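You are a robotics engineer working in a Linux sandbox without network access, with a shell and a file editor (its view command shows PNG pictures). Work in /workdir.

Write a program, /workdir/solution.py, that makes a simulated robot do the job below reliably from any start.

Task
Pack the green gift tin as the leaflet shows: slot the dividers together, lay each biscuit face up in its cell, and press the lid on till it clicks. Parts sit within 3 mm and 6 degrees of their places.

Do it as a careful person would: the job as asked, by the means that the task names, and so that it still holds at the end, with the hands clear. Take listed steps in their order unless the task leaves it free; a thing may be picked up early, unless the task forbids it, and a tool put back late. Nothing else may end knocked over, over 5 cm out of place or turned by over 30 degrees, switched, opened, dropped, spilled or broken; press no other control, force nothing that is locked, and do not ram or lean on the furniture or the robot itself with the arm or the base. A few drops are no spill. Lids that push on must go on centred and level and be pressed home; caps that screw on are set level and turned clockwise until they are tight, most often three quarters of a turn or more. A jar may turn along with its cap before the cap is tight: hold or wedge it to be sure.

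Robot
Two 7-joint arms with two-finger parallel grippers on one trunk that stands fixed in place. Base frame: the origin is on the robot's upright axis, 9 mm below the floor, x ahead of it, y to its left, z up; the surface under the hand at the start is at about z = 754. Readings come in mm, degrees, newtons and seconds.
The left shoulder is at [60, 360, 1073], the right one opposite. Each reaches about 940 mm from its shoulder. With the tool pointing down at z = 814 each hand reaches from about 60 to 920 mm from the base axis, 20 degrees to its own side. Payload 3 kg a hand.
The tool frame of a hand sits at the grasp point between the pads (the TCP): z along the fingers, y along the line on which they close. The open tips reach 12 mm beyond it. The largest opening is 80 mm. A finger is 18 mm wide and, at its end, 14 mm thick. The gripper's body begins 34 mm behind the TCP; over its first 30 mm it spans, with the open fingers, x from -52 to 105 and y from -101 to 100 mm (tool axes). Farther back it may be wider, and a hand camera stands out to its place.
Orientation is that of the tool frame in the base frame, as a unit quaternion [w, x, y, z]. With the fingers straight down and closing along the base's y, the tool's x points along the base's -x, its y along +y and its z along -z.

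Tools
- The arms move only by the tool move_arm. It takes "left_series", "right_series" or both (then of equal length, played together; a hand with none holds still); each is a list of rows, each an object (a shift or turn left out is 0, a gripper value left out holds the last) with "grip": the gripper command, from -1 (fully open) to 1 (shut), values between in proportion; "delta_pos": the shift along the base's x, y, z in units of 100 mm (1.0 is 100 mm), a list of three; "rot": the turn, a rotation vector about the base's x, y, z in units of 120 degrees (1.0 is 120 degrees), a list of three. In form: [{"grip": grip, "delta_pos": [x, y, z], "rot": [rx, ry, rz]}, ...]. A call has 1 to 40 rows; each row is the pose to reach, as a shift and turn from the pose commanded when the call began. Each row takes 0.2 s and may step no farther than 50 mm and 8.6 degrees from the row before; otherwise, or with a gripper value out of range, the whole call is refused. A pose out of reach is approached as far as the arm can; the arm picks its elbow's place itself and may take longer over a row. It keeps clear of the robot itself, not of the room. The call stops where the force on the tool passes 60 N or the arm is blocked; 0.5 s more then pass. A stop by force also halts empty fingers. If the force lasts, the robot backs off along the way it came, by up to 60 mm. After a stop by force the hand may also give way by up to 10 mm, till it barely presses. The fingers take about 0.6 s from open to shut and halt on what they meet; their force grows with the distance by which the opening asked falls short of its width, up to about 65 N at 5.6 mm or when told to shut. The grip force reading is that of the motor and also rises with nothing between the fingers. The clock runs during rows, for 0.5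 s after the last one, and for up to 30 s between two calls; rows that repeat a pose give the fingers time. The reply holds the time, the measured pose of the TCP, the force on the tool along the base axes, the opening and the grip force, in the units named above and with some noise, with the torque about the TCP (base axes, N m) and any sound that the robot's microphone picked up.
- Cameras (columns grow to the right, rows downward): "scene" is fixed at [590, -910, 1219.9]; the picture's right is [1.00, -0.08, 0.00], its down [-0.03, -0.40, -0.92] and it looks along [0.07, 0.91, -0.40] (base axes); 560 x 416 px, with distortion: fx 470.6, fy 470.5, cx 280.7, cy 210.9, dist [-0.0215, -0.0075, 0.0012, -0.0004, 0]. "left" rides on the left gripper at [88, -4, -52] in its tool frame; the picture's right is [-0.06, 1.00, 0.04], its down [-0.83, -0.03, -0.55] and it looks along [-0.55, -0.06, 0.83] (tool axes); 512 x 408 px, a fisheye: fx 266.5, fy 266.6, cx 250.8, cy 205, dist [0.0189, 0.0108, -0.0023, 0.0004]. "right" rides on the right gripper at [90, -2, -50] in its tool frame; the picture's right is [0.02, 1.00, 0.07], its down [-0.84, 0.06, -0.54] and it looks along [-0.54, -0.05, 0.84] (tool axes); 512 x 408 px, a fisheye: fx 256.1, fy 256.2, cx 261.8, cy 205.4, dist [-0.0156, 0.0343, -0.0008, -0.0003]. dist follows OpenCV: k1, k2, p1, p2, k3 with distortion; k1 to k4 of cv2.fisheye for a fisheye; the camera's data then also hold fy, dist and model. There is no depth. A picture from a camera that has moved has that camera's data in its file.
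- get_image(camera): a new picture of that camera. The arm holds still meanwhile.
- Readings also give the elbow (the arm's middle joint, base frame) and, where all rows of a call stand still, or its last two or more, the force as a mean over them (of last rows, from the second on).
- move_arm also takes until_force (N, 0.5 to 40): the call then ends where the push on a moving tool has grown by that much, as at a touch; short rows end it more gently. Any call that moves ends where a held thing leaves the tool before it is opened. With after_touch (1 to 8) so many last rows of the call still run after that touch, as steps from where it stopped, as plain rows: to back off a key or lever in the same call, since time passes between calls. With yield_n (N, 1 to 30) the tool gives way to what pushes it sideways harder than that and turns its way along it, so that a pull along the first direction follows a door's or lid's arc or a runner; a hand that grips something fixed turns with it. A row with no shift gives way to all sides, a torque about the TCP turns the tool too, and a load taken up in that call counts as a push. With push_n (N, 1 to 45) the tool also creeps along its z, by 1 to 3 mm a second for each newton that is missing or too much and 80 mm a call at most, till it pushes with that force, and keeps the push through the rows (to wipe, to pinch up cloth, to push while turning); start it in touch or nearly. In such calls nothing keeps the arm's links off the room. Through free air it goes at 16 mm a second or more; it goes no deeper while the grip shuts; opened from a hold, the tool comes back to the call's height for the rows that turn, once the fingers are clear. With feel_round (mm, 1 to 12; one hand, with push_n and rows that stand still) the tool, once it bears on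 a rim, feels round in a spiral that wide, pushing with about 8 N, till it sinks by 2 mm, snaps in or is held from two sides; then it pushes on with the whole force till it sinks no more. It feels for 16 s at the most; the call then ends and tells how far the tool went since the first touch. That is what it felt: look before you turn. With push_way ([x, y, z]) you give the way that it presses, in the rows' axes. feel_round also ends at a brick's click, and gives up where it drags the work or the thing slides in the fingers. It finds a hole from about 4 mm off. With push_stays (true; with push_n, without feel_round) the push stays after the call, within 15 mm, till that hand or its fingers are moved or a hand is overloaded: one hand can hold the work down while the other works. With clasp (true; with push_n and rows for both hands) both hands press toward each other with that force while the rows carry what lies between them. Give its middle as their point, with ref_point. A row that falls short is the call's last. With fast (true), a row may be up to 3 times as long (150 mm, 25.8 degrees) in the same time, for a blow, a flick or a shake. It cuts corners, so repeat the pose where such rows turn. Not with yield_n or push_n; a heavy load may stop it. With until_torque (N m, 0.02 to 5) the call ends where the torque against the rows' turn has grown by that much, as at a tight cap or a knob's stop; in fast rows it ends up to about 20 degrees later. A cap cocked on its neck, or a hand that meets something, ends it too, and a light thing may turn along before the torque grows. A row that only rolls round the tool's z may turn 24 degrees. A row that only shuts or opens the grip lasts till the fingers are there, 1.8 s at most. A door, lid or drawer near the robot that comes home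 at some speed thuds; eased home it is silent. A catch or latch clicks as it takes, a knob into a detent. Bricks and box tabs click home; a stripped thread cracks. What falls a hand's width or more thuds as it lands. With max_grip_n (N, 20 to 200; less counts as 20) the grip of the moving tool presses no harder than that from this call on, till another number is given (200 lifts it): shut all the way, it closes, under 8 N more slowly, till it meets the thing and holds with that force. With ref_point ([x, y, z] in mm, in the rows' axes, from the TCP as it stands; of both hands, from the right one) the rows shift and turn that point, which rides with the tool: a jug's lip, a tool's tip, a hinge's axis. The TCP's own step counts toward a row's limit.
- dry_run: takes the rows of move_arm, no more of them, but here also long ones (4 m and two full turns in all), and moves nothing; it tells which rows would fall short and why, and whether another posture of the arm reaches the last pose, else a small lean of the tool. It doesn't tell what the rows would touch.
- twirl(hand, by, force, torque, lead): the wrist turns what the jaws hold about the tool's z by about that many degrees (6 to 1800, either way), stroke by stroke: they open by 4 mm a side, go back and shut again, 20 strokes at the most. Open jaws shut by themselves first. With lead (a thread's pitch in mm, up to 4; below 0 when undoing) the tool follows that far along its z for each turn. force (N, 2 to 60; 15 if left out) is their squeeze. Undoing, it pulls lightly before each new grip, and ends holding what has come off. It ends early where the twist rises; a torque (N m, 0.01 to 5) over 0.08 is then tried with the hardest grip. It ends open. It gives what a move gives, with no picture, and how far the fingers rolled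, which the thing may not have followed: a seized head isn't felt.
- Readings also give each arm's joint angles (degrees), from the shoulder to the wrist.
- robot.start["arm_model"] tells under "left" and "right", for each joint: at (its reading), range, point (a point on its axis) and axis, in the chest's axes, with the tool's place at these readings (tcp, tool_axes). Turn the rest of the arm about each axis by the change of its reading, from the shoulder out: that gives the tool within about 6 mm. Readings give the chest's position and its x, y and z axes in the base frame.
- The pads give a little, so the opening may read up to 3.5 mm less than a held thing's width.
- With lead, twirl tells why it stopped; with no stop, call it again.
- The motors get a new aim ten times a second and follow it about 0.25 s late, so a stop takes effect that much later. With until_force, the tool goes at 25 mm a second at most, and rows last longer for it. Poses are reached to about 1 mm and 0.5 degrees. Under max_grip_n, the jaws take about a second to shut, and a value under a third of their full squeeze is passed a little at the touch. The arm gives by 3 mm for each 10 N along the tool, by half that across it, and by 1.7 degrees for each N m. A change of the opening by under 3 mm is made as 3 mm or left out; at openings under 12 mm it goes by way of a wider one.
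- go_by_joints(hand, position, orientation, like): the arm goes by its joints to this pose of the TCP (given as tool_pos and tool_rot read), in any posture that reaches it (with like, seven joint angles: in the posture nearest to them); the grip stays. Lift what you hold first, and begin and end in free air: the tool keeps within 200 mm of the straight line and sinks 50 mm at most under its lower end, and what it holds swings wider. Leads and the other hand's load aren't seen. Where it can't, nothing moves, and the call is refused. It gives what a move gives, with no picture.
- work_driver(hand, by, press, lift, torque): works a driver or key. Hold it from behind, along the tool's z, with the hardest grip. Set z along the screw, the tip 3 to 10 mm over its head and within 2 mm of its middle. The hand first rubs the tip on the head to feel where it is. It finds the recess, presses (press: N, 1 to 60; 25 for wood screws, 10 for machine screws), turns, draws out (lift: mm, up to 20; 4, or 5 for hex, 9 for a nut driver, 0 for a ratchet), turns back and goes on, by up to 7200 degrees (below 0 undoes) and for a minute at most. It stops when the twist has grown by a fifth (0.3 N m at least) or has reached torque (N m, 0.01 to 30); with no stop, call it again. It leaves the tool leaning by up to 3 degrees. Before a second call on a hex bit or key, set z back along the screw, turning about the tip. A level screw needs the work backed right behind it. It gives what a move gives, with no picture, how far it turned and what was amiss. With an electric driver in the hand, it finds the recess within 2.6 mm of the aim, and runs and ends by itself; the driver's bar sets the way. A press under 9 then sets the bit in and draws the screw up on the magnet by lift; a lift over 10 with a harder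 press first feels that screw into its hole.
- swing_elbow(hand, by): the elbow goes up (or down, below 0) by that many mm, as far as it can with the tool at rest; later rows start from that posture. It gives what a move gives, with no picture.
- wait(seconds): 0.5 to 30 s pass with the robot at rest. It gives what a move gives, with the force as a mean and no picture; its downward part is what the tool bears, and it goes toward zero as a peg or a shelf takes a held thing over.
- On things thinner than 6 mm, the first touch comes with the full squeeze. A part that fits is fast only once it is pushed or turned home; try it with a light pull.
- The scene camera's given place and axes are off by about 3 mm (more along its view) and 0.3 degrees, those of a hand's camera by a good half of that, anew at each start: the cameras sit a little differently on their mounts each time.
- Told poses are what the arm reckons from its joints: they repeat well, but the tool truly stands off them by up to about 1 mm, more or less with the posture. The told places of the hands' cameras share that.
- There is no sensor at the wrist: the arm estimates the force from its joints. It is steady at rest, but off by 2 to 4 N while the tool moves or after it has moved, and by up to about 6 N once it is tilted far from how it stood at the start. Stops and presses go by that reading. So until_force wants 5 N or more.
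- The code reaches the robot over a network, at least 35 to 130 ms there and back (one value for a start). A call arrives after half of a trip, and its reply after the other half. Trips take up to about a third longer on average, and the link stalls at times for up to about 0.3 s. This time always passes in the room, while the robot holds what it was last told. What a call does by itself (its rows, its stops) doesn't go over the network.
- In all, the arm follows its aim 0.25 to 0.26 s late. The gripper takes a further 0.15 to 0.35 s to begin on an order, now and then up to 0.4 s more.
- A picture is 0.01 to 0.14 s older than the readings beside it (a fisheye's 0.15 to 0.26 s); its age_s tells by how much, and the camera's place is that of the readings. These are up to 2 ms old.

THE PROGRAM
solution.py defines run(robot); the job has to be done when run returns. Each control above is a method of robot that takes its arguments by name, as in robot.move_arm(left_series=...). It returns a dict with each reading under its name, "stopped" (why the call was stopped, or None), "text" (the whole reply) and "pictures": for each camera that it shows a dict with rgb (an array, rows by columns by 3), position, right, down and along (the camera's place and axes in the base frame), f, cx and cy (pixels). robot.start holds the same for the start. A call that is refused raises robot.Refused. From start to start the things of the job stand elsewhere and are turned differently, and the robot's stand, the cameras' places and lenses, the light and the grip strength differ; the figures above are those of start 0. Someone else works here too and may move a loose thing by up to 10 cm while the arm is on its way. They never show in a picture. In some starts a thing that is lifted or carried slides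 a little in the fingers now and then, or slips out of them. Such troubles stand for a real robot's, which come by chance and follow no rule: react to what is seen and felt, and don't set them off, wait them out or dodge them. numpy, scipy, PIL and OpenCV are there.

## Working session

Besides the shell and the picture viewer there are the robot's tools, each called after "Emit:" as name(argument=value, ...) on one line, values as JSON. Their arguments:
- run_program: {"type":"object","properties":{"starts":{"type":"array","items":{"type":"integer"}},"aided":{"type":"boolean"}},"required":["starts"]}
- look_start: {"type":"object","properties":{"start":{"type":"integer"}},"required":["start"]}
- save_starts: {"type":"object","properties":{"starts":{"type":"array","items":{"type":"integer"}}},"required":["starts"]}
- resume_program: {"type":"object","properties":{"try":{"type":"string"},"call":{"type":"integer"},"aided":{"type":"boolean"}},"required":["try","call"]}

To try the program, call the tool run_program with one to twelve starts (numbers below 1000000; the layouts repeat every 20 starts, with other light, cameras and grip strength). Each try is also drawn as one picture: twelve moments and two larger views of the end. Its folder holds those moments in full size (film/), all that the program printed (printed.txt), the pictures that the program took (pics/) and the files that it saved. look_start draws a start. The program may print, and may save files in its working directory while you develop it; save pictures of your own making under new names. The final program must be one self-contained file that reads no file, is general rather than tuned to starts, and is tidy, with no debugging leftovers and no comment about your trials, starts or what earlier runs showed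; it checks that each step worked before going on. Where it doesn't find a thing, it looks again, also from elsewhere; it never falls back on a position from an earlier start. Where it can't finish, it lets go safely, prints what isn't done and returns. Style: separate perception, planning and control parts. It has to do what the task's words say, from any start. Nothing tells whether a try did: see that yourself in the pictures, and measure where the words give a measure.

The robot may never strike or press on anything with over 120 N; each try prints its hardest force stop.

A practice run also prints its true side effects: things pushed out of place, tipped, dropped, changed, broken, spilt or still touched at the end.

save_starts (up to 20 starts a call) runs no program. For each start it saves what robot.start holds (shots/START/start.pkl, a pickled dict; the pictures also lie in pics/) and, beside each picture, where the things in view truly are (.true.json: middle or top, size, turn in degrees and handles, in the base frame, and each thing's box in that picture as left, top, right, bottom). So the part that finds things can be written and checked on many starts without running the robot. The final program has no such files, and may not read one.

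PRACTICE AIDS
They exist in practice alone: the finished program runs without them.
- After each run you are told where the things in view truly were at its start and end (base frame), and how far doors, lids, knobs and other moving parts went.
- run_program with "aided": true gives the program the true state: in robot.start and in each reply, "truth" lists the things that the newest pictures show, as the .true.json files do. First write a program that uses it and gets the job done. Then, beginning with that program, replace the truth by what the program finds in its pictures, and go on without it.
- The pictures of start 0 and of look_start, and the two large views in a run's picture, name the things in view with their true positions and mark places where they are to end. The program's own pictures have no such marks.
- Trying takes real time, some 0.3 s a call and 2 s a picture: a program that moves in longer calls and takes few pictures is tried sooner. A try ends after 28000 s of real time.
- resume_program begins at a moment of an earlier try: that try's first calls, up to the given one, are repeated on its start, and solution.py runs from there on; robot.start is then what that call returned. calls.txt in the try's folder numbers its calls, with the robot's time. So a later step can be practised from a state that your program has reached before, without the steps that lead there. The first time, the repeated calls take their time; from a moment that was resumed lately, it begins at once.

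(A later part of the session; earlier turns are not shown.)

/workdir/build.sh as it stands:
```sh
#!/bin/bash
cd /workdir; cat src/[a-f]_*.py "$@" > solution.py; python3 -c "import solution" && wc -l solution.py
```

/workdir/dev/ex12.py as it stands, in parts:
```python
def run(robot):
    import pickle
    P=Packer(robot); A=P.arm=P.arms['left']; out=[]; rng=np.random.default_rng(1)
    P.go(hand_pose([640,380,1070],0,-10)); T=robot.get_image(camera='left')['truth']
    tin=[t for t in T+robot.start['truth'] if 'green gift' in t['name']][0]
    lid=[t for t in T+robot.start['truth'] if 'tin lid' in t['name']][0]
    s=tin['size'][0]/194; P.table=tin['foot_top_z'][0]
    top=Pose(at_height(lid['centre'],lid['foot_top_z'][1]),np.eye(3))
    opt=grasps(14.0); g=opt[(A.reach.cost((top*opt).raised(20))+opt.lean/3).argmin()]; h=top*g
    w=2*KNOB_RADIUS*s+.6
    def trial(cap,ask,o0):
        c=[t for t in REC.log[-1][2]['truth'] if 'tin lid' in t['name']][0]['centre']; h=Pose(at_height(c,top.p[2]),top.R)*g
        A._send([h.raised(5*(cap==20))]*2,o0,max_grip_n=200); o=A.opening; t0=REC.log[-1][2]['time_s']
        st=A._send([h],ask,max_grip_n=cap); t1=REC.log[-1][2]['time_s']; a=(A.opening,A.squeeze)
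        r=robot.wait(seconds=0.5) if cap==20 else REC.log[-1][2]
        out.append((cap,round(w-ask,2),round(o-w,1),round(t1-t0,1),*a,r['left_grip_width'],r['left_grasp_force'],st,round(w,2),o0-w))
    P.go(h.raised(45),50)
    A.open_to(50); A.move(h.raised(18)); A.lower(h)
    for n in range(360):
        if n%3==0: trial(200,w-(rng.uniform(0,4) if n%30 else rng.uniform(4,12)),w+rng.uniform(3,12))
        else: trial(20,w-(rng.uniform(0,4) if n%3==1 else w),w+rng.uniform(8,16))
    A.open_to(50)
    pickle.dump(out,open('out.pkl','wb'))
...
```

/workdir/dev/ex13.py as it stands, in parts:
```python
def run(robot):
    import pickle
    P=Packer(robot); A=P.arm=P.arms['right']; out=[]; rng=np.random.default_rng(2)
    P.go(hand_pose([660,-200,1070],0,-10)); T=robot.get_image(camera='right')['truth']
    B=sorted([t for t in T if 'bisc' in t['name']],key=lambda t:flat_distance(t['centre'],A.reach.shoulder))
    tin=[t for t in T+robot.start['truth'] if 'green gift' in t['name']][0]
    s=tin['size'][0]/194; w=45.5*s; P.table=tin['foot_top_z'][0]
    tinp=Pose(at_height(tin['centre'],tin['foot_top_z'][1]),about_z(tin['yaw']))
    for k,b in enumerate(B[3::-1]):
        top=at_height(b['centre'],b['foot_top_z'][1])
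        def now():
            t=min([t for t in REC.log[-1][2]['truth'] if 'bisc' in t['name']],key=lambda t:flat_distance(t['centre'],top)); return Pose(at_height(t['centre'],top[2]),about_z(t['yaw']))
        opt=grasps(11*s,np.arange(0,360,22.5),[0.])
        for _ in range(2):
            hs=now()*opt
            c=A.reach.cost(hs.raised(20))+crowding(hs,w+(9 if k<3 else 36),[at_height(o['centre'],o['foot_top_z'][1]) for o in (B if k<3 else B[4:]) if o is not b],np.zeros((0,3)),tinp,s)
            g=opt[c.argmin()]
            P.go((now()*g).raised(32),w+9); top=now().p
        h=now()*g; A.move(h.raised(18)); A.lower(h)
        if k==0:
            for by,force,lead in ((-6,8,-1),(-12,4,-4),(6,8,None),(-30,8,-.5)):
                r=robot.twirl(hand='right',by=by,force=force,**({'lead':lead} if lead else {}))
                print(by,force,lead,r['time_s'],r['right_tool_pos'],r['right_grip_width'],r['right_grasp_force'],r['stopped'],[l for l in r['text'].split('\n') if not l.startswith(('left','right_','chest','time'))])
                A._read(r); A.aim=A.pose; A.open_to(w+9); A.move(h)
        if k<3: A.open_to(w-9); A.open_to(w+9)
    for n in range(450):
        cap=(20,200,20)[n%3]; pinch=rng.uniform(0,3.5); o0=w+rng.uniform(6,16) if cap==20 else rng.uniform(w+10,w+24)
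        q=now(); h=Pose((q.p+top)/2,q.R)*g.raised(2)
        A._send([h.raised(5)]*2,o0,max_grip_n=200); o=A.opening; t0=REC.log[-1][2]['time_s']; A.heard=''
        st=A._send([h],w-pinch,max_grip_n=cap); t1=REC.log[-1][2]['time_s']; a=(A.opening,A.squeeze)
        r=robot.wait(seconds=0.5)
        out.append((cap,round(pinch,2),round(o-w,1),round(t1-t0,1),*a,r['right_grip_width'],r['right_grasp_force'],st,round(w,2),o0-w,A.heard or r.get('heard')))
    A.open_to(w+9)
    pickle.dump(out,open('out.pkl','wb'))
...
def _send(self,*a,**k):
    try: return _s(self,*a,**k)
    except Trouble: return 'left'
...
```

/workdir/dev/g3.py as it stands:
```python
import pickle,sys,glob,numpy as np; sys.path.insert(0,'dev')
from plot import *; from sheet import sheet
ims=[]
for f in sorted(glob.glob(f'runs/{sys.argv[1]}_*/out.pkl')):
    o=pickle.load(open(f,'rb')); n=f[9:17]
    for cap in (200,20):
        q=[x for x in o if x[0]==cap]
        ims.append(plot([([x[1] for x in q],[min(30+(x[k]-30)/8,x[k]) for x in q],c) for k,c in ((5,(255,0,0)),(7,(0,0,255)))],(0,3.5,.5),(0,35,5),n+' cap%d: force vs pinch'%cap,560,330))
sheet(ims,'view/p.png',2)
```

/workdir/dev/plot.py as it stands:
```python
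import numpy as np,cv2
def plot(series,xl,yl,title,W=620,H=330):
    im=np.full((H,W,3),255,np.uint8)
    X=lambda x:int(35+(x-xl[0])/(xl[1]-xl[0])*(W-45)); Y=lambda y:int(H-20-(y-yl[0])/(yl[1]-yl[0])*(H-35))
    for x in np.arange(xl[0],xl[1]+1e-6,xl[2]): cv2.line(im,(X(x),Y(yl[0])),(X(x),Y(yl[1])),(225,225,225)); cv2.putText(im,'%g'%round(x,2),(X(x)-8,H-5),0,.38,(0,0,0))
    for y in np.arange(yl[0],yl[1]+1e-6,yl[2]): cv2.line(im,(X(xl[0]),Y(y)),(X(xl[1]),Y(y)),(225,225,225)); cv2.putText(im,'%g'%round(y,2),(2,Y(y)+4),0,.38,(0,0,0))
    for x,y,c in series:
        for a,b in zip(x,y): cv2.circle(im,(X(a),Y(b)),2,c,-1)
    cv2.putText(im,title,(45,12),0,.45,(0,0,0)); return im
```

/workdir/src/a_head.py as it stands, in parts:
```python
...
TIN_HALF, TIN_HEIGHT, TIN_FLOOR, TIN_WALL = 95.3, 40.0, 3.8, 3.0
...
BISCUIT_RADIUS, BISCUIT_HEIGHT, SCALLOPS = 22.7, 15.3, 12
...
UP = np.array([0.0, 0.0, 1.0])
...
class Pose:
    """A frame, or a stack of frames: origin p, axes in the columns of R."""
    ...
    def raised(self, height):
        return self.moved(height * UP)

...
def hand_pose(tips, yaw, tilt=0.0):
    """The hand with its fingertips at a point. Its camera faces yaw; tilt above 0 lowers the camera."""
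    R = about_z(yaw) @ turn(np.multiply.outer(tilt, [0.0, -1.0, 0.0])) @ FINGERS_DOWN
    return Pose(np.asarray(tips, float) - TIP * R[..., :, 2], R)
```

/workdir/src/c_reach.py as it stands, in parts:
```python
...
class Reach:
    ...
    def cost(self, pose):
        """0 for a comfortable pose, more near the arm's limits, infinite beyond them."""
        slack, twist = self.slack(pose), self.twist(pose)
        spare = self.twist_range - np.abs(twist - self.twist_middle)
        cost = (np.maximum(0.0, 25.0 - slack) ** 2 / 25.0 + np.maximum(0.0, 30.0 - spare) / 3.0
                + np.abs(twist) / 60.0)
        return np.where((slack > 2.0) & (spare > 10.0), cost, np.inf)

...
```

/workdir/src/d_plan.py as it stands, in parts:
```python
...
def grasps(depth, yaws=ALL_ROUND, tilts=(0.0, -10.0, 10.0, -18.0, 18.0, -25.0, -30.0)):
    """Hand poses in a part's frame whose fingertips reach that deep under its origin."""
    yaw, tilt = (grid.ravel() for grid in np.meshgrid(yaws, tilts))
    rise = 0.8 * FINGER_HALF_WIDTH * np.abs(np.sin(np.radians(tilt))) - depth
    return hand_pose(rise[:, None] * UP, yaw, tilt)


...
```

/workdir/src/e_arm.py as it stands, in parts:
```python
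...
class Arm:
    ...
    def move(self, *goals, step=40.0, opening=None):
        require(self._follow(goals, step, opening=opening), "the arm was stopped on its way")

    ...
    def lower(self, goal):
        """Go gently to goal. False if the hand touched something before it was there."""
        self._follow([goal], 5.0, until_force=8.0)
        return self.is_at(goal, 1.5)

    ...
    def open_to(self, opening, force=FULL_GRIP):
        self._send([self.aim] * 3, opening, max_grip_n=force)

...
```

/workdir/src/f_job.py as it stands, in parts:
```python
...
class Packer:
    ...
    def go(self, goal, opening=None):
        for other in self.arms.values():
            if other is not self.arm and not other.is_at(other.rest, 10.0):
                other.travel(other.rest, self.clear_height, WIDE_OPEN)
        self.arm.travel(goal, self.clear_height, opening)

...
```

```bash
cd /workdir && python3 - <<'E'
s=open('dev/ex13.py').read()
a=s.index("        if k==0:"); b=s.index("    for n in range(450)")
s=s[:a]+'''        if k==0:
            A.open_to(w-1.9); place=Pose(tinp.p+(TIN_FLOOR+BISCUIT_HEIGHT-TIN_HEIGHT)*s*UP-[30,30,0],now().R); opt=grasps(11*s,np.arange(0,360,22.5),[0.]); hs=place*opt
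            h=hs[A.reach.cost(hs).argmin()]; P.go(h.raised(20)); A.lower(h.raised(1)); A.open_to(w+9)
        else: A.open_to(w-9); A.open_to(w+9)
    P.go(A.rest); A=P.arm=P.arms['left']; top=place.p; P.go(hand_pose(top+200*UP,0)); robot.get_image(camera='left')
    top=now().p; g=opt[A.reach.cost(now()*opt).argmin()]; P.go((now()*g).raised(6),w+12)
'''+s[b:]
s=s.replace("B[3::-1]","B[0:7:2]").replace("w+(9 if k<3 else 36)","w+9").replace("(B if k<3 else B[4:])","B").replace("rng.uniform(w+10,w+24)","80").replace("r['right_grip_width'],r['right_grasp_force']","r['left_grip_width'],r['left_grasp_force']")
s=s.replace("A._send([h.raised(5)]*2,o0,max_grip_n=200);","A._send([A.aim],o0,max_grip_n=200); A.move(h.raised(5));").replace("range(450)","range(360)")
open('dev/ex13.py','w').write(s)
E
./build.sh dev/ex13.py dev/rec.py
```

```text
1415 solution.py
```

Emit:
run_program(starts=[112,217], aided=true)

```text
start 112: the program crashed; ended at 71 s after 43 calls; force stops 1, the hardest at 60 N; side effects: linzer chocolate broken; linzer apricot broken; linzer apricot broken; gift tin is still touched; picture: runs/030_start112/film.png
truly, at the start (base frame, mm): green gift tin middle [698.0, 232.0, 756.0], turned -101.0 degrees; card divider middle [441.0, 521.0, 757.0], turned 88.0 degrees; card divider middle [472.0, 519.0, 757.0], turned 88.0 degrees; card divider middle [504.0, 518.0, 757.0], turned 88.0 degrees; card divider middle [535.0, 517.0, 757.0], turned 88.0 degrees; chocolate sandwich biscuit middle [594.0, -53.0, 748.0], turned -111.0 degrees; chocolate sandwich biscuit middle [564.0, -153.0, 748.0], turned 99.0 degrees; chocolate sandwich biscuit middle [668.0, -226.0, 748.0], turned 59.0 degrees; chocolate sandwich biscuit middle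 [762.0, -121.0, 748.0], turned -16.0 degrees; apricot sandwich biscuit middle [597.0, -198.0, 748.0], turned 151.0 degrees; apricot sandwich biscuit middle [740.0, -38.0, 748.0], turned 77.0 degrees; apricot sandwich biscuit middle [679.0, -152.0, 748.0], turned 173.0 degrees; apricot sandwich biscuit middle [744.0, -209.0, 748.0], turned -156.0 degrees; raspberry sandwich biscuit middle [653.0, -61.0, 748.0], turned 80.0 degrees; gift tin lid middle [660.0, 513.0, 767.0], turned 88.0 degrees; small baking tray middle [669.0, -128.0, 743.0], turned -89.0 degrees
truly, at the end (base frame, mm): green gift tin middle [698.0, 230.0, 756.0], turned -101.0 degrees; card divider middle [441.0, 521.0, 757.0], turned 88.0 degrees; card divider middle [472.0, 519.0, 757.0], turned 88.0 degrees; card divider middle [504.0, 518.0, 757.0], turned 88.0 degrees; card divider middle [535.0, 517.0, 757.0], turned 88.0 degrees; chocolate sandwich biscuit middle [-10154.0, 14213.0, -60001.0], turned -111.0 degrees; chocolate sandwich biscuit middle [662.0, 179.0, 748.0], turned -155.0 degrees; chocolate sandwich biscuit middle [667.0, -225.0, 748.0], turned 59.0 degrees; chocolate sandwich biscuit middle [761.0, -120.0, 748.0], turned -16.0 degrees; apricot sandwich biscuit middle [596.0, -198.0, 748.0], turned 151.0 degrees; apricot sandwich biscuit middle [740.0, -37.0, 748.0], turned 77.0 degrees; apricot sandwich biscuit middle [-10869.0, 20171.0, -60001.0], turned 173.0 degrees; apricot sandwich biscuit middle [-10988.0, 21164.0, -60001.0], turned -156.0 degrees; raspberry sandwich biscuit middle [652.0, -60.0, 748.0], turned 79.0 degrees; gift tin lid middle [660.0, 513.0, 767.0], turned 88.0 degrees; gift tin leaflet middle [968.0, 209.0, 873.0], turned -79.0 degrees
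Traceback (most recent call last):
  File "solution.py", line 1411, in run
    try: _run(REC)
         ~~~~^^^^^
  File "solution.py", line 1328, in run
    top=now().p; g=opt[A.reach.cost(now()*opt).argmin()]; P.go((now()*g).raised(6),w+12)
                                                          ~~~~^^^^^^^^^^^^^^^^^^^^^^^^^^
  File "solution.py", line 965, in go
    self.arm.travel(goal, self.clear_height, opening)
    ~~~~~~~~~~~~~~~^^^^^^^^^^^^^^^^^^^^^^^^^^^^^^^^^^
  File "solution.py", line 830, in travel
    self.move(goal.raised(max(0.0, clear_height - goal.p[2])), goal, opening=opening)
    ~~~~~~~~~^^^^^^^^^^^^^^^^^^^^^^^^^^^^^^^^^^^^^^^^^^^^^^^^^^^^^^^^^^^^^^^^^^^^^^^^
  File "solution.py", line 824, in move
    require(self._follow(goals, step, opening=opening), "the arm was stopped on its way")
    ~~~~~~~^^^^^^^^^^^^^^^^^^^^^^^^^^^^^^^^^^^^^^^^^^^^^^^^^^^^^^^^^^^^^^^^^^^^^^^^^^^^^^
  File "solution.py", line 51, in require
    raise Trouble(complaint)
<run_path>.Trouble: the arm was stopped on its way

start 217: the program ran to its end; ended at 1635 s after 1483 calls; force stops 0; side effects: linzer chocolate broken; linzer apricot broken; linzer apricot broken; linzer raspberry broken; picture: runs/030_start217/film.png
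truly, at the start (base frame, mm): green gift tin middle [714.0, 161.0, 772.0], turned -89.0 degrees; card divider middle [466.0, 421.0, 773.0], turned 87.0 degrees; card divider middle [498.0, 420.0, 773.0], turned 87.0 degrees; card divider middle [531.0, 418.0, 773.0], turned 88.0 degrees; card divider middle [563.0, 417.0, 773.0], turned 87.0 degrees; chocolate sandwich biscuit middle [707.0, -111.0, 765.0], turned 13.0 degrees; chocolate sandwich biscuit middle [528.0, -127.0, 765.0], turned -137.0 degrees; chocolate sandwich biscuit middle [638.0, -241.0, 765.0], turned -73.0 degrees; chocolate sandwich biscuit middle [712.0, -198.0, 765.0], turned -60.0 degrees; apricot sandwich biscuit middle [541.0, -221.0, 764.0], turned -25.0 degrees; apricot sandwich biscuit middle [629.0, -68.0, 764.0], turned 179.0 degrees; apricot sandwich biscuit middle [615.0, -140.0, 764.0], turned 22.0 degrees; apricot sandwich biscuit middle [704.0, -45.0, 764.0], turned -56.0 degrees; raspberry sandwich biscuit middle [528.0, -39.0, 764.0], turned -14.0 degrees; gift tin lid middle [717.0, 480.0, 783.0], turned 117.0 degrees; divider board middle [622.0, 415.0, 759.0], turned -93.0 degrees
truly, at the end (base frame, mm): green gift tin middle [714.0, 161.0, 772.0], turned -89.0 degrees; card divider middle [466.0, 421.0, 773.0], turned 87.0 degrees; card divider middle [498.0, 420.0, 773.0], turned 87.0 degrees; card divider middle [531.0, 418.0, 773.0], turned 88.0 degrees; card divider middle [563.0, 417.0, 773.0], turned 87.0 degrees; chocolate sandwich biscuit middle [706.0, -109.0, 765.0], turned 13.0 degrees; chocolate sandwich biscuit middle [527.0, -124.0, 765.0], turned -138.0 degrees; chocolate sandwich biscuit middle [636.0, -237.0, 765.0], turned -74.0 degrees; chocolate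 sandwich biscuit middle [-8911.0, 18107.0, -59985.0], turned -60.0 degrees; apricot sandwich biscuit middle [694.0, 125.0, 764.0], turned -9.0 degrees; apricot sandwich biscuit middle [628.0, -65.0, 764.0], turned 179.0 degrees; apricot sandwich biscuit middle [-8993.0, 21106.0, -59985.0], turned 21.0 degrees; apricot sandwich biscuit middle [703.0, -42.0, 764.0], turned -57.0 degrees; raspberry sandwich biscuit middle [-9048.0, 23105.0, -59985.0], turned -14.0 degrees; gift tin lid middle [717.0, 480.0, 783.0], turned 117.0 degrees; small baking tray middle [628.0, -128.0, 759.0], turned -89.0 degrees
```

```bash
cd /workdir && python3 dev/g3.py 030
```

```text
(no output)
```

```bash
cd /workdir && ls && wc -l src/* && cat src/a_head.py src/e_arm.py
```

```text
build.sh
dev
old
pics
runs
shots
solution.py
src
start0
view
  147 src/a_head.py
  168 src/b_view.py
  294 src/b_w_things.py
   73 src/c_reach.py
   94 src/d_plan.py
  121 src/e_arm.py
  405 src/f_job.py
 1302 total
"""Pack the gift tin: slot the dividers in, lay the biscuits in their cells, press the lid on.

Lengths are in mm and angles in degrees, in the robot's base frame. The sizes of the parts are
those of a set of scale 1; the scale of the set on the table is measured from its tin.
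"""
from contextlib import suppress
from dataclasses import dataclass
from functools import partial

import cv2
import numpy as np
from scipy import ndimage
from scipy.optimize import least_squares
from scipy.spatial.transform import Rotation

# The set.
TIN_HALF, TIN_HEIGHT, TIN_FLOOR, TIN_WALL = 95.3, 40.0, 3.8, 3.0
CELL_PITCH = 64.0
CARD_HALF, CARD_HEIGHT, CARD_THICKNESS, RACK_TOP = 93.0, 32.0, 2.5, 37.2
BISCUIT_RADIUS, BISCUIT_HEIGHT, SCALLOPS = 22.7, 15.3, 12
TRAY_FLOOR, TRAY_RIM = 4.0, 12.0
LID_HALF, LID_LINE, LID_SKIRT, LID_SEAT, KNOB_HEIGHT, KNOB_RADIUS = 100.5, 88.7, 12.0, 2.0, 24.0, 11.4
LID_FORCE, CLICK = 52.0, "snap"
TOLERANCE, TURN_TOLERANCE = 3.0, 6.0

# The leaflet: the biscuit for each cell, by the cell's steps from the middle of the tin.
CELLS = {(1, 1): "chocolate", (1, -1): "chocolate", (-1, 1): "chocolate", (-1, -1): "chocolate",
         (1, 0): "apricot", (0, 1): "apricot", (0, -1): "apricot", (-1, 0): "apricot", (0, 0): "raspberry"}
SYMMETRY = {"chocolate": 360.0 / SCALLOPS, "apricot": 72.0, "raspberry": 360.0}

# The gripper, in its tool frame.
TIP, FINGER_HALF_WIDTH, FINGER_THICKNESS, WIDE_OPEN = 12.5, 9.0, 14.0, 80.0
PAD_FRONT, PAD_THICKNESS, PAD_START, PAD_END = 8.7, 9.7, -4.2, 10.0
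GRIPPER_BODY = ([[x, y, -34.0] for x in (-28.0, 28.0) for y in (-101.0, -50.0, 50.0, 101.0)]
                + [[x, y, -42.0] for x in (-52.0, 60.0, 100.0) for y in (-25.0, 25.0)])
WEAKEST_GRIP, FULL_GRIP, PINCH = 20, 200, 2.4
CLEAR_SLANT = 19.0
CLEAR_SIGHT = np.array([-np.sin(np.radians(CLEAR_SLANT)), 0.0, np.cos(np.radians(CLEAR_SLANT))])

ROUGH_TABLE_HEIGHT = 748.0
UP = np.array([0.0, 0.0, 1.0])
FINGERS_DOWN = np.diag([-1.0, 1.0, -1.0])


class Trouble(Exception):
    """A step can't be finished."""


def require(result, complaint):
    if not result:
        raise Trouble(complaint)
    return result


# ---------------------------------------------------------------------------------------------
# Geometry
# ---------------------------------------------------------------------------------------------

def wrap(angle, period=360.0, around=0.0):
    return (angle - around + period / 2) % period - period / 2 + around


def turn(rotvec):
    return Rotation.from_rotvec(rotvec, degrees=True).as_matrix()


def rotvec_of(matrix):
    return Rotation.from_matrix(matrix).as_rotvec(degrees=True)


def about_z(angle):
    return turn(np.multiply.outer(angle, UP))


def heading(angle):
    angle = np.radians(angle)
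    return np.stack([np.cos(angle), np.sin(angle), np.zeros_like(angle)], -1)


def bearing(vector):
    return np.degrees(np.arctan2(vector[..., 1], vector[..., 0]))


def length(vector):
    return np.linalg.norm(vector, axis=-1)


def flat_distance(a, b):
    return length((np.asarray(a) - b)[..., :2])


def at_height(point, z):
    return np.array([point[0], point[1], z], float)


@dataclass
class Pose:
    """A frame, or a stack of frames: origin p, axes in the columns of R."""
    p: np.ndarray
    R: np.ndarray

    def __mul__(self, other):
        return Pose(self.p + other.p @ self.R.T, self.R @ other.R)

    def __getitem__(self, index):
        return Pose(self.p[index], self.R[index])

    def inverse(self):
        return Pose(-self.R.T @ self.p, self.R.T)

    def apply(self, points):
        return np.asarray(points, float) @ np.swapaxes(self.R, -1, -2) + self.p[..., None, :]

    def moved(self, shift):
        return Pose(self.p + shift, self.R)

    def raised(self, height):
        return self.moved(height * UP)

    def along(self, shift):
        return self.moved(self.R @ shift)

    def spun(self, angle):
        return Pose(self.p, self.R @ about_z(angle))

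    def levelled(self):
        return Pose(self.p, about_z(self.yaw))

    @property
    def yaw(self):
        return bearing(self.R[..., :, 1]) - 90.0

    @property
    def lean(self):
        return np.degrees(np.arccos(np.minimum(1.0, np.abs(self.R[..., 2, 2]))))


def outside_square(points, pose, half):
    """How far points lie outside a level square round pose; below 0 within it."""
    return np.abs(((points - pose.p) @ pose.R)[..., :2]).max(-1) - half


def hand_pose(tips, yaw, tilt=0.0):
    """The hand with its fingertips at a point. Its camera faces yaw; tilt above 0 lowers the camera."""
    R = about_z(yaw) @ turn(np.multiply.outer(tilt, [0.0, -1.0, 0.0])) @ FINGERS_DOWN
    return Pose(np.asarray(tips, float) - TIP * R[..., :, 2], R)


# ---------------------------------------------------------------------------------------------
# Control
# ---------------------------------------------------------------------------------------------

class Arm:
    """One arm with its gripper and camera. Moves are given as poses in the base frame."""

    def __init__(self, robot, side):
        self.robot, self.side, self.reach = robot, side, Reach(robot.start, side)
        self.rest = hand_pose(self.reach.shoulder * [1, 1.4, 1] + [350.0, 0.0, -50.0], 0.0)
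        self.heard, self.taken_from = "", None
        self._read(robot.start)
        self.aim = self.pose
        self.mount = self.pose.inverse() * camera_pose(robot.start["pictures"][side])
        self.mount_errors = []

    def _read(self, reply):
        w, x, y, z = reply[self.side + "_tool_rot"]
        self.pose = Pose(np.array(reply[self.side + "_tool_pos"], float), Rotation.from_quat([x, y, z, w]).as_matrix())
        self.upward_force = reply[self.side + "_wrist_force"][2]
        self.opening, self.squeeze = reply[self.side + "_grip_width"], reply[self.side + "_grasp_force"]
        self.heard += str(reply.get("heard") or "")

    def _send(self, poses, opening=None, **options):
        """One call of move_arm. Gives the reason why it stopped early, if it did."""
        grip = {} if opening is None else {"grip": float(np.clip(1 - 2 * opening / WIDE_OPEN, -1, 1))}
        rows = [{"delta_pos": ((pose.p - self.aim.p) / 100).tolist(),
                 "rot": (rotvec_of(pose.R @ self.aim.R.T) / 120).tolist(), **grip} for pose in poses]
        reply = self.robot.move_arm(**{self.side + "_series": rows}, **options)
        self._read(reply)
        fell_short = reply["stopped"] or "out of reach" in reply["text"]
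        self.aim = self.pose if fell_short else poses[-1]
        if "left the tool" in (reply["stopped"] or ""):
            self.taken_from = None
            raise Trouble("it slipped out of the fingers")
        return reply["stopped"]

    def _follow(self, goals, step, **options):
        poses = [pose for start, goal in zip([self.aim, *goals], goals) for pose in self.reach.path(start, goal, step)]
        poses.append(poses[-1])
        return not any(self._send(poses[first:first + 40], **options) for first in range(0, len(poses), 40))

    def is_at(self, pose, within):
        return length(pose.p - self.pose.p) < within and length(rotvec_of(pose.R @ self.pose.R.T)) < within

    def move(self, *goals, step=40.0, opening=None):
        require(self._follow(goals, step, opening=opening), "the arm was stopped on its way")

    def travel(self, goal, clear_height, opening=None):
        """Go to goal through free air, moving sideways only at or above clear_height."""
        if self.aim.p[2] < clear_height - 1.0:
            self.move(self.aim.raised(clear_height - self.aim.p[2]))
        self.move(goal.raised(max(0.0, clear_height - goal.p[2])), goal, opening=opening)
        if not self.is_at(goal, 1.2):
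            self.aim = self.pose
            self.move(goal)

    def lower(self, goal):
        """Go gently to goal. False if the hand touched something before it was there."""
        self._follow([goal], 5.0, until_force=8.0)
        return self.is_at(goal, 1.5)

    def press(self, line, limit, step=3.0, sound=None):
        """Push down along the upright through line till a sound, or till the force passes limit(height over line).

        The arm gives sideways as well as upward, so its aim is led off the line to make up for that.
        The hand ends unloaded; the height at which it stopped is returned.
        """
        rest, self.heard = self.upward_force, ""
        shift, spin = self.reach.give(line)
        while True:
            height, sag = self.pose.p[2] - line.p[2], max(0.0, self.pose.p[2] - self.aim.p[2])
            loaded = sag > 1.0
            if height < -14.0 or sag > 45.0 or (sound and sound in self.heard):
                break
            if loaded and self.upward_force - rest > limit(height):
                break
            lead = loaded * (sag + step / 2)
            if self._send([Pose(at_height(line.p - lead * shift, self.aim.p[2] - step), turn(-lead * spin) @ line.R)]):
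                break
            require(self.aim is not self.pose, "the hand can't go down there")
        height = self.pose.p[2] - line.p[2]
        self.move(self.pose, step=10.0)
        return height

    def rub(self, shift, spin):
        """Settle lightly on what lies just under the fingertips, then shift and turn them."""
        for _ in range(10):
            self._send([self.aim.raised(-1.2)])
            if self.pose.p[2] - self.aim.p[2] > 1.3:
                break
        tips = self.aim.along(TIP * UP)
        self.move(Pose(tips.p + shift, about_z(spin) @ tips.R).along(-TIP * UP), step=2.0)

    def open_to(self, opening, force=FULL_GRIP):
        self._send([self.aim] * 3, opening, max_grip_n=force)

    def clamp(self, thickness, force=FULL_GRIP):
        """Shut the fingers on a sturdy thing."""
        self.open_to(0.0, force)
        self.taken_from = self.aim
        require(max(0.3, thickness - 4.0) < self.opening < thickness + 3.0, "the fingers missed it")

    def cradle(self, width):
        """Hold a brittle thing: the weakest grip, with the opening asked only a little under its width."""
        self.open_to(width - PINCH, WEAKEST_GRIP)
        self.taken_from = self.aim
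        require(self.squeeze > 1.5, "the fingers missed it")

    def release(self):
        self.taken_from = None
        self.open_to(max(14.0, self.opening + 5.0))

    def look(self):
        picture = self.robot.get_image(camera=self.side)["pictures"][self.side]
        if self.opening > WIDE_OPEN - 5.0 and len(self.mount_errors) < 5:
            error = find_mount_error(View(picture, self.mount, self.opening))
            self.mount_errors += [] if error is None else [error]
        return View(picture, self.mount, self.opening, np.median(self.mount_errors or [np.zeros(3)], 0))
```

```bash
cd /workdir && cat src/f_job.py
```

```text
# ---------------------------------------------------------------------------------------------
# The job
# ---------------------------------------------------------------------------------------------

AHEAD, LEFT, RIGHT = (660.0, 30.0), (600.0, 330.0), (640.0, -260.0)
VANTAGES = [AHEAD, LEFT, RIGHT, (700.0, 500.0), (700.0, 200.0), (700.0, -120.0), (700.0, -450.0),
            (480.0, 480.0), (480.0, 0.0), (480.0, -400.0)]
TRIES = 4


class Packer:
    """Packs the tin step by step, and looks at the table anew after any step that went wrong."""

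    def __init__(self, robot):
        self.robot = robot
        self.arms = {side: Arm(robot, side) for side in ("left", "right")}
        self.arm = self.arms["left"]
        self.table, self.scale = ROUGH_TABLE_HEIGHT, 1.0
        self.tin, self.cards, self.biscuits, self.tray_rim, self.in_cells = None, [], [], np.zeros((0, 3)), {}
        self.needs, self.keep_off = [], []
        self.mishap_at, self.clicked = None, False

    def run(self):
        steps = [("find the tin", self.find_tin), ("bring the tin within reach", self.prepare)]
        steps += [(f"slot in divider {number + 1}", partial(self.slot_card, number)) for number in range(4)]
        steps += [(f"lay the {kind} biscuit in cell {cell}", partial(self.lay_biscuit, cell))
                  for cell, kind in CELLS.items()]
        steps += [("set the lid on", self.set_lid_on), ("press the lid home", self.press_lid_home)]
        for number, (name, step) in enumerate(steps):
            if not any(self.attempt(name, step) for _ in range(TRIES)):
                print("Not done: " + "; ".join(name for name, _ in steps[number:]) + ".")
                return
        print("The tin is packed and its lid has clicked shut.")

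    def attempt(self, name, step):
        try:
            step()
            return True
        except Exception as trouble:
            print(f"Could not {name}: {trouble}.")
            self.mishap_at = self.arm.pose.p
            with suppress(Trouble, self.robot.Refused):
                self.let_go()
            return False

    def let_go(self):
        """Set down what the hand holds, if possible where it came from, and lift the hand clear."""
        arm, origin = self.arm, self.arm.taken_from
        if origin:
            if not arm.is_at(origin, 3.0):
                with suppress(Trouble):
                    self.go(origin.raised(25.0))
                arm.lower(arm.aim.raised(origin.p[2] - arm.aim.p[2]))
            arm.release()
        arm.move(arm.aim.raised(max(0.0, self.clear_height + 30.0 - arm.aim.p[2])))

    # Moving and looking. One arm works at a time, while the other rests at its side.

    @property
    def clear_height(self):
        return self.table + TIN_HEIGHT * self.scale + 58.0

    def go(self, goal, opening=None):
        for other in self.arms.values():
            if other is not self.arm and not other.is_at(other.rest, 10.0):
                other.travel(other.rest, self.clear_height, WIDE_OPEN)
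        self.arm.travel(goal, self.clear_height, opening)

    def nearest_arm(self, point):
        return min(self.arms.values(), key=lambda arm: flat_distance(point, arm.reach.shoulder))

    def outward(self, point):
        return bearing(point - self.arm.reach.shoulder)

    def look_at(self, target, distance, yaws=ALL_ROUND, slant=0.0):
        hand = plan_look(self.arm.reach, self.arm.mount.p, target, distance, yaws, slant)
        self.go(hand, None if self.arm.taken_from else WIDE_OPEN)
        return self.arm.look()

    def search(self, near):
        """Views of the table from one place after another, beginning near a point."""
        near = at_height(near, self.table)
        for place in sorted({tuple(near[:2]), *VANTAGES}, key=lambda place: length(near[:2] - place)):
            place = at_height(place, self.table)
            if not self.arm.taken_from:
                self.arm = self.nearest_arm(place)
            yield self.look_at(place, 400.0, [0.0])

    def plan(self, *task):
        return plan_carry({side: arm.reach for side, arm in self.arms.items()}, self.arm.side, *task)

    def choose(self, carry):
        require(np.isfinite(carry.cost), "no arm reaches it")
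        self.arm = self.arms[carry.side]
        return carry

    def take(self, hand, thickness, force=200):
        self.arm.move(hand.raised(self.arm.aim.p[2] - hand.p[2]))
        require(self.arm.lower(hand), "the fingers met something on their way down")
        self.arm.clamp(thickness, force)

    # The tin.

    def find_tin(self):
        spot = partial(spot_tin, z=self.table + TIN_HEIGHT, scales=np.arange(0.86, 1.15, 0.04))
        for glimpse in filter(None, map(spot, self.search(AHEAD))):
            above = self.look_at(glimpse.pose.p, 280.0)
            rough = spot(above)
            if not rough:
                continue
            middle = rough.pose.p
            views = [self.look_at(middle, 170.0, [self.outward(middle) + veer], 27.0) for veer in (80.0, 0.0, -80.0)]
            fit = measure_tin([above, *views], rough)
            if fit:
                self.tin, self.scale = Pose(fit.pose.p, about_z(wrap(fit.pose.yaw, 90.0))), fit.scale
                self.table, self.mishap_at = self.tin.p[2] - TIN_HEIGHT * self.scale, None
                return
        raise Trouble("it is nowhere to be seen")

    def tin_is_in(self, view):
        """Update the tin's place from a view. False if it isn't seen about where it was."""
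        level = Pose(at_height(self.tin.p, self.table + TIN_HEIGHT * self.scale), self.tin.R)
        fit = track_tin(view, level, self.scale)
        if fit:
            self.tin = fit.pose
        return bool(fit)

    def view_tin(self):
        """A view of the whole tin from above, wherever it stands now."""
        others = self.search(self.tin.p)
        while not self.tin_is_in(view := self.look_at(self.tin.p, 230.0)):
            rough = next(filter(None, (spot_tin(other, self.tin.p[2], [self.scale]) for other in others)), None)
            pose = require(rough, "the tin is nowhere to be seen").pose
            self.tin = Pose(pose.p, about_z(wrap(pose.yaw, 90.0, self.tin.yaw)))
        return view

    def prepare(self):
        self.cards = require(next(self.card_sightings(LEFT), None), "no dividers are to be seen")
        self.find_biscuits(RIGHT)
        rack, tray = self.cards[0].p, np.mean([biscuit.pose.p for biscuit in self.biscuits], 0)
        self.needs = [(self.nearest_arm(rack).reach, 42.0), (self.nearest_arm(tray).reach, 0.0)]
        self.keep_off = [(card.along([end * CARD_HALF * self.scale, 0, 0]).p, 45.0)
                         for card in self.cards[:4] for end in (1, -1)]
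        self.keep_off += [(biscuit.pose.p, 65.0) for biscuit in self.biscuits]
        self.take_stock()
        self.pull_tin_in()

    def take_stock(self):
        """After a mishap, find the tin anew and forget where the loose parts were. Gives the mishap's place."""
        place = self.mishap_at
        if place is not None:
            self.cards, self.biscuits = [], []
            self.inspect_cells()
            self.pull_tin_in()
        self.mishap_at = None
        return place

    def pull_tin_in(self):
        """Slide the tin nearer by its wall, if an arm could not work over all of it."""
        if all(reach.slack(hand_pose(self.tin.p, 0.0)) > slack - 10.0 for reach, slack in self.needs):
            return
        shift = plan_pull(self.tin, self.scale, self.needs, self.keep_off)
        facing = wrap(0.0, 90.0, bearing(shift) - self.tin.yaw) - 90.0

        def wall():
            return self.tin.spun(facing).along([0.0, TIN_HALF * self.scale, 0.0])

        carry = self.choose(self.plan(wall(), wall().moved(shift), 360.0, edge_grasps(10.0)))
        self.view_tin()
        self.go((wall() * carry.grasp).raised(22.0), 24.0)
        self.take(wall() * carry.grasp, TIN_WALL, 30)
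        self.arm.taken_from = None
        try:
            self.arm.move(self.arm.aim.moved(shift), step=10.0)
        finally:
            self.arm.open_to(24.0)
        self.tin = self.tin.moved(shift)
        self.view_tin()

    # The dividers.

    def card_sightings(self, near):
        for view in self.search(near):
            cards = [card for card in spot_cards(view, self.table + RACK_TOP * self.scale, self.scale)
                     if outside_square(card.p, self.tin, TIN_HALF * self.scale) > 35.0]
            if cards:
                yield cards[:6]

    def beside(self, card):
        return self.look_at(card.p, 165.0, [wrap(card.yaw + 90.0, 180.0, self.outward(card.p))], 27.0)

    def find_card(self, slots_up):
        """A card in the rack that stands the right way up."""
        sightings = self.card_sightings(LEFT)
        while True:
            for guess in sorted(self.cards[:4], key=lambda card: card.p[0]) + self.cards[4:]:
                self.arm = self.nearest_arm(guess.p)
                view = self.beside(guess)
                fit = fit_whole_card(view, guess, self.scale)
                if fit and has_slots_up(view, fit.pose, self.scale) == slots_up:
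                    self.cards = [card for card in self.cards if card is not guess]
                    return fit.pose
            self.cards = require(next(sightings, None), "none is to be seen standing the right way up")

    def card_over_seat(self, number):
        """The card that stands in or over a seat, or None."""
        seat = card_seat(self.tin, self.scale, number)
        top = self.look_at(seat.p, 165.0, [wrap(seat.yaw, 180.0, self.outward(seat.p))], CLEAR_SLANT)
        side = self.beside(seat)
        require(self.tin_is_in(side), "the tin has moved")
        return measure_card(top, side, card_seat(self.tin, self.scale, number), self.scale)

    def is_seated(self, card, number):
        ends = self.scale * CARD_HALF * np.array([[1.0, 0, 0], [-1.0, 0, 0]])
        seat = card_seat(self.tin, self.scale, number)
        return card and np.abs((seat.inverse() * card).apply(ends)[:, 1:]).max() < TOLERANCE

    def slot_card(self, number):
        card = None if self.take_stock() is None else self.card_over_seat(number)
        if self.is_seated(card, number):
            return
        card = card or self.find_card(slots_up=number < 2)
        carry = self.choose(self.plan(card, card_seat(self.tin, self.scale, number), 180.0, edge_grasps(15.0)))
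        self.go((card * carry.grasp).raised(28.0), 18.0)
        fit = require(fit_card(self.arm.look(), card, self.scale, [0, 3, 0, 0, 0, 2, 0], 5.0), "it has moved")
        self.take(fit.pose * carry.grasp, CARD_THICKNESS)
        self.arm.move(self.arm.aim.raised(20.0), step=8.0)
        self.insert_card(number, carry)
        self.arm.release()
        require(self.is_seated(self.card_over_seat(number), number), "it doesn't sit right")

    def insert_card(self, number, carry):
        entry = (TIN_HEIGHT - TIN_FLOOR) * self.scale

        def line(offset=(0.0, 0.0)):
            return card_seat(self.tin, self.scale, number).spun(carry.spin).along([*offset, 0.0]) * carry.grasp

        def limit(height):
            return 8.0 if height > entry - 4.0 else 14.0 if height < 1.0 else 22.0

        for offset in ((0.0, 0.0), (0.0, 1.5), (0.0, -1.5), (2.5, 0.0), (-2.5, 0.0)):
            self.go(line().raised(entry + 18.0))
            if not self.tin_is_in(self.arm.look()):
                self.view_tin()
                self.go(line().raised(entry + 18.0))
            self.arm.move(line(offset).raised(entry + 8.0))
            require(self.arm.is_at(line(offset).raised(entry + 8.0), 1.5), "the hand can't get over its seat")
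            if self.arm.press(line(offset), limit, 3.5) < 7.0:
                return
        raise Trouble("it jams")

    # The biscuits.

    def find_biscuits(self, near):
        """Search until all the biscuits that are not yet in cells are known."""
        self.biscuits, rims = [], []
        for view in self.search(near):
            self.arm.move(self.arm.reach.drawn_in(self.arm.aim.moved(self.arm.reach.shoulder * [0, 0.22, 0]), 10.0))
            for biscuit in spot_biscuits([view, self.arm.look()], self.table, self.scale):
                top = biscuit.pose.p
                in_tin = outside_square(top, self.tin, TIN_HALF * self.scale) < 0 and top[2] < self.tin.p[2] - 12.0
                in_reach = self.nearest_arm(top).reach.slack(hand_pose(top, 0.0)) > -85.0
                if in_reach and not in_tin and all(flat_distance(top, other.pose.p) > 15.0 for other in self.biscuits):
                    self.biscuits.append(biscuit)
            if self.biscuits:
                rims.append(spot_tray_rim(view, self.biscuits, self.table, self.scale))
            if len(self.biscuits) + len(self.in_cells) >= len(CELLS):
                break
        require(self.biscuits, "no biscuit is to be seen lying face up")
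        self.tray_rim = np.vstack(rims)

    def inspect_cells(self):
        view = self.view_tin()
        found = {cell: biscuit_at(view, biscuit_seat(self.tin, self.scale, cell), self.scale, 14.0) for cell in CELLS}
        self.in_cells = {cell: biscuit for cell, biscuit in found.items() if biscuit}

    def lay_biscuit(self, cell):
        mishap = self.take_stock()
        if cell not in self.in_cells:
            if not any(biscuit.kind == CELLS[cell] for biscuit in self.biscuits):
                self.find_biscuits(RIGHT if mishap is None else mishap)
            self.deliver_biscuit(*self.fetch_biscuit(cell), cell)
            self.inspect_cells()
        self.centre_biscuit(cell)

    def fetch_biscuit(self, cell):
        """Pick up the handiest biscuit for a cell. Gives it as it lies in the hand's frame, and its carry."""
        width, kind = 2 * BISCUIT_RADIUS * self.scale, CELLS[cell]
        seat, options = biscuit_seat(self.tin, self.scale, cell), grasps(11.0 * self.scale)

        def plan(biscuit):
            face = biscuit.pose.levelled()
            neighbours = [other.pose.p for other in self.biscuits if other is not biscuit]
            rim = self.tray_rim[flat_distance(self.tray_rim, biscuit.pose.p) < 55.0]
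            costs = crowding(face * options, width + 9.0, neighbours, rim, self.tin, self.scale)
            on_tin = outside_square(biscuit.pose.p, self.tin, TIN_HALF * self.scale) < width / 2
            return biscuit, self.plan(face, seat, SYMMETRY[kind], options, costs - 1e3 * on_tin)

        plans = require([plan(biscuit) for biscuit in self.biscuits if biscuit.kind == kind], "none lies face up")
        guess, carry = min(plans, key=lambda pair: pair[1].cost)
        hand = guess.pose.levelled() * self.choose(carry).grasp
        self.go(hand.raised(130.0), width + 9.0)
        above = self.arm.look()
        self.arm.move(hand.raised(32.0))
        biscuit = find_biscuit([self.arm.look(), above], guess.lie, self.scale, 4.0)
        require(biscuit and biscuit.kind == kind, "it has moved")
        hand = biscuit.lie * carry.grasp
        self.arm.move(hand.raised(18.0))
        if not self.arm.lower(hand):
            require(self.arm.pose.p[2] < hand.p[2] + 6.0, "the fingers met something on their way down")
            self.arm.move(self.arm.pose.raised(0.7))
        self.arm.cradle(width)
        self.biscuits = [other for other in self.biscuits if other is not guess]
        return Biscuit(kind, self.arm.pose.inverse() * biscuit.lie), carry

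    def deliver_biscuit(self, held, carry, cell):
        """Lower a biscuit into its cell as far as the fingers can go, and let go of it."""
        def release_pose(hand, face):
            goal = delivering(hand, face, biscuit_seat(self.tin, self.scale, cell).spun(carry.spin))
            return goal.raised(self.tin.p[2] + 3.0 - lowest_tip(goal, self.arm.opening))

        self.go(release_pose(carry.grasp, carry.grasp * held.pose).raised(40.0))
        view = self.arm.look()
        seen = fit_face([view], Biscuit(held.kind, view.hand * held.pose), self.scale, [1, 1, 2, 3, 3, 8, 0], 3.0)
        face = carry.grasp * (view.hand.inverse() * seen.pose if seen else held.pose)
        if not self.tin_is_in(view):
            self.view_tin()
            self.go(release_pose(carry.grasp, face).raised(40.0))
        goal = release_pose(carry.grasp, face)
        self.arm.move(goal.raised(10.0))
        require(self.arm.lower(goal), "something is in the way over the cell")
        self.arm.release()

    def centre_biscuit(self, cell):
        """Check the biscuit in a cell, and slide it to its seat under the shut fingertips if it is off."""
        for nudges in range(5):
            biscuit = self.in_cells.get(cell)
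            require(biscuit and biscuit.kind == CELLS[cell], "it doesn't lie face up in its cell")
            shift, spin = misplacement(biscuit, biscuit_seat(self.tin, self.scale, cell))
            if max(length(shift) / TOLERANCE, abs(spin) / TURN_TOLERANCE) < 0.7 + 0.05 * nudges:
                return
            face = biscuit.pose.levelled()
            hand = face * self.choose(self.plan(face, face, 360.0, grasps(0.0))).grasp
            self.go(hand.raised(45.0), 0.0)
            self.arm.open_to(0.0)
            self.arm.move(hand.raised(5.0))
            self.arm.rub(shift, spin)
            self.inspect_cells()
        raise Trouble("it lies off the middle of its cell")

    # The lid.

    def view_lid(self, guess):
        views = [self.look_at(guess.p, 220.0, [self.outward(guess.p) + veer], 25.0) for veer in (-45.0, 45.0)]
        return fit_lid(views, guess, self.scale, 10.0)

    def find_lid(self, near):
        for view in self.search(near):
            rough = spot_lid(view, self.table + 2 * LID_SKIRT * self.scale, self.scale)
            fit = rough and self.view_lid(rough.pose)
            if fit:
                return fit.pose
        raise Trouble("it is nowhere to be seen")

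    def set_lid_on(self):
        mishap = self.take_stock()
        lid = self.find_lid(LEFT if mishap is None else mishap)
        carry = self.choose(self.plan(lid, self.tin, 90.0, grasps(14.0 - KNOB_HEIGHT * self.scale)))
        self.inspect_cells()
        for cell in CELLS:
            self.centre_biscuit(cell)
        self.choose(carry)
        self.go((lid * carry.grasp).raised(45.0), 50.0)
        fit = fit_lid([self.arm.look()], lid, self.scale, 4.0)
        require(fit and length(fit.pose.p - lid.p) < 6.0, "it has moved")
        self.take(fit.pose * carry.grasp, 2 * KNOB_RADIUS * self.scale)
        seat = self.tin.raised(LID_SEAT * self.scale).spun(carry.spin)
        self.go((seat * carry.grasp).raised(30.0))
        view = self.arm.look()
        held = fit_lid([view], view.hand * carry.grasp.inverse(), self.scale, 8.0)
        line = seat * require(held, "it has shifted in the fingers").pose.inverse() * view.hand
        self.arm.move(line.raised(LID_SKIRT + 6.0))
        height = self.arm.press(line, lambda height: 8.0 if height > 7.5 else LID_FORCE, 3.5, CLICK)
        require(height < 7.5, "it doesn't go over the rim")
        self.clicked = CLICK in self.arm.heard
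        self.arm.release()

    def press_lid_home(self):
        """Press with shut fingers, first on the knob and then round it, until the lid has clicked and lies level."""
        seat = self.tin.raised(LID_SEAT * self.scale)
        for spot in [KNOB_HEIGHT * UP, *(80.0 * heading(np.arange(45.0, 360.0, 90.0)))]:
            lid = require(self.view_lid(seat), "it isn't to be seen on the tin").pose
            if self.clicked and lid.lean < 1.2 and lid.p[2] < seat.p[2] + TOLERANCE:
                return
            place = lid.along(self.scale * spot).levelled()
            hand = place * self.choose(self.plan(place, place, 360.0, grasps(0.0))).grasp
            self.go(hand.raised(8.0), 0.0)
            self.arm.press(hand, lambda height: LID_FORCE, 3.5, CLICK)
            self.clicked |= CLICK in self.arm.heard
        raise Trouble("it doesn't click shut")


def run(robot):
    Packer(robot).run()
```

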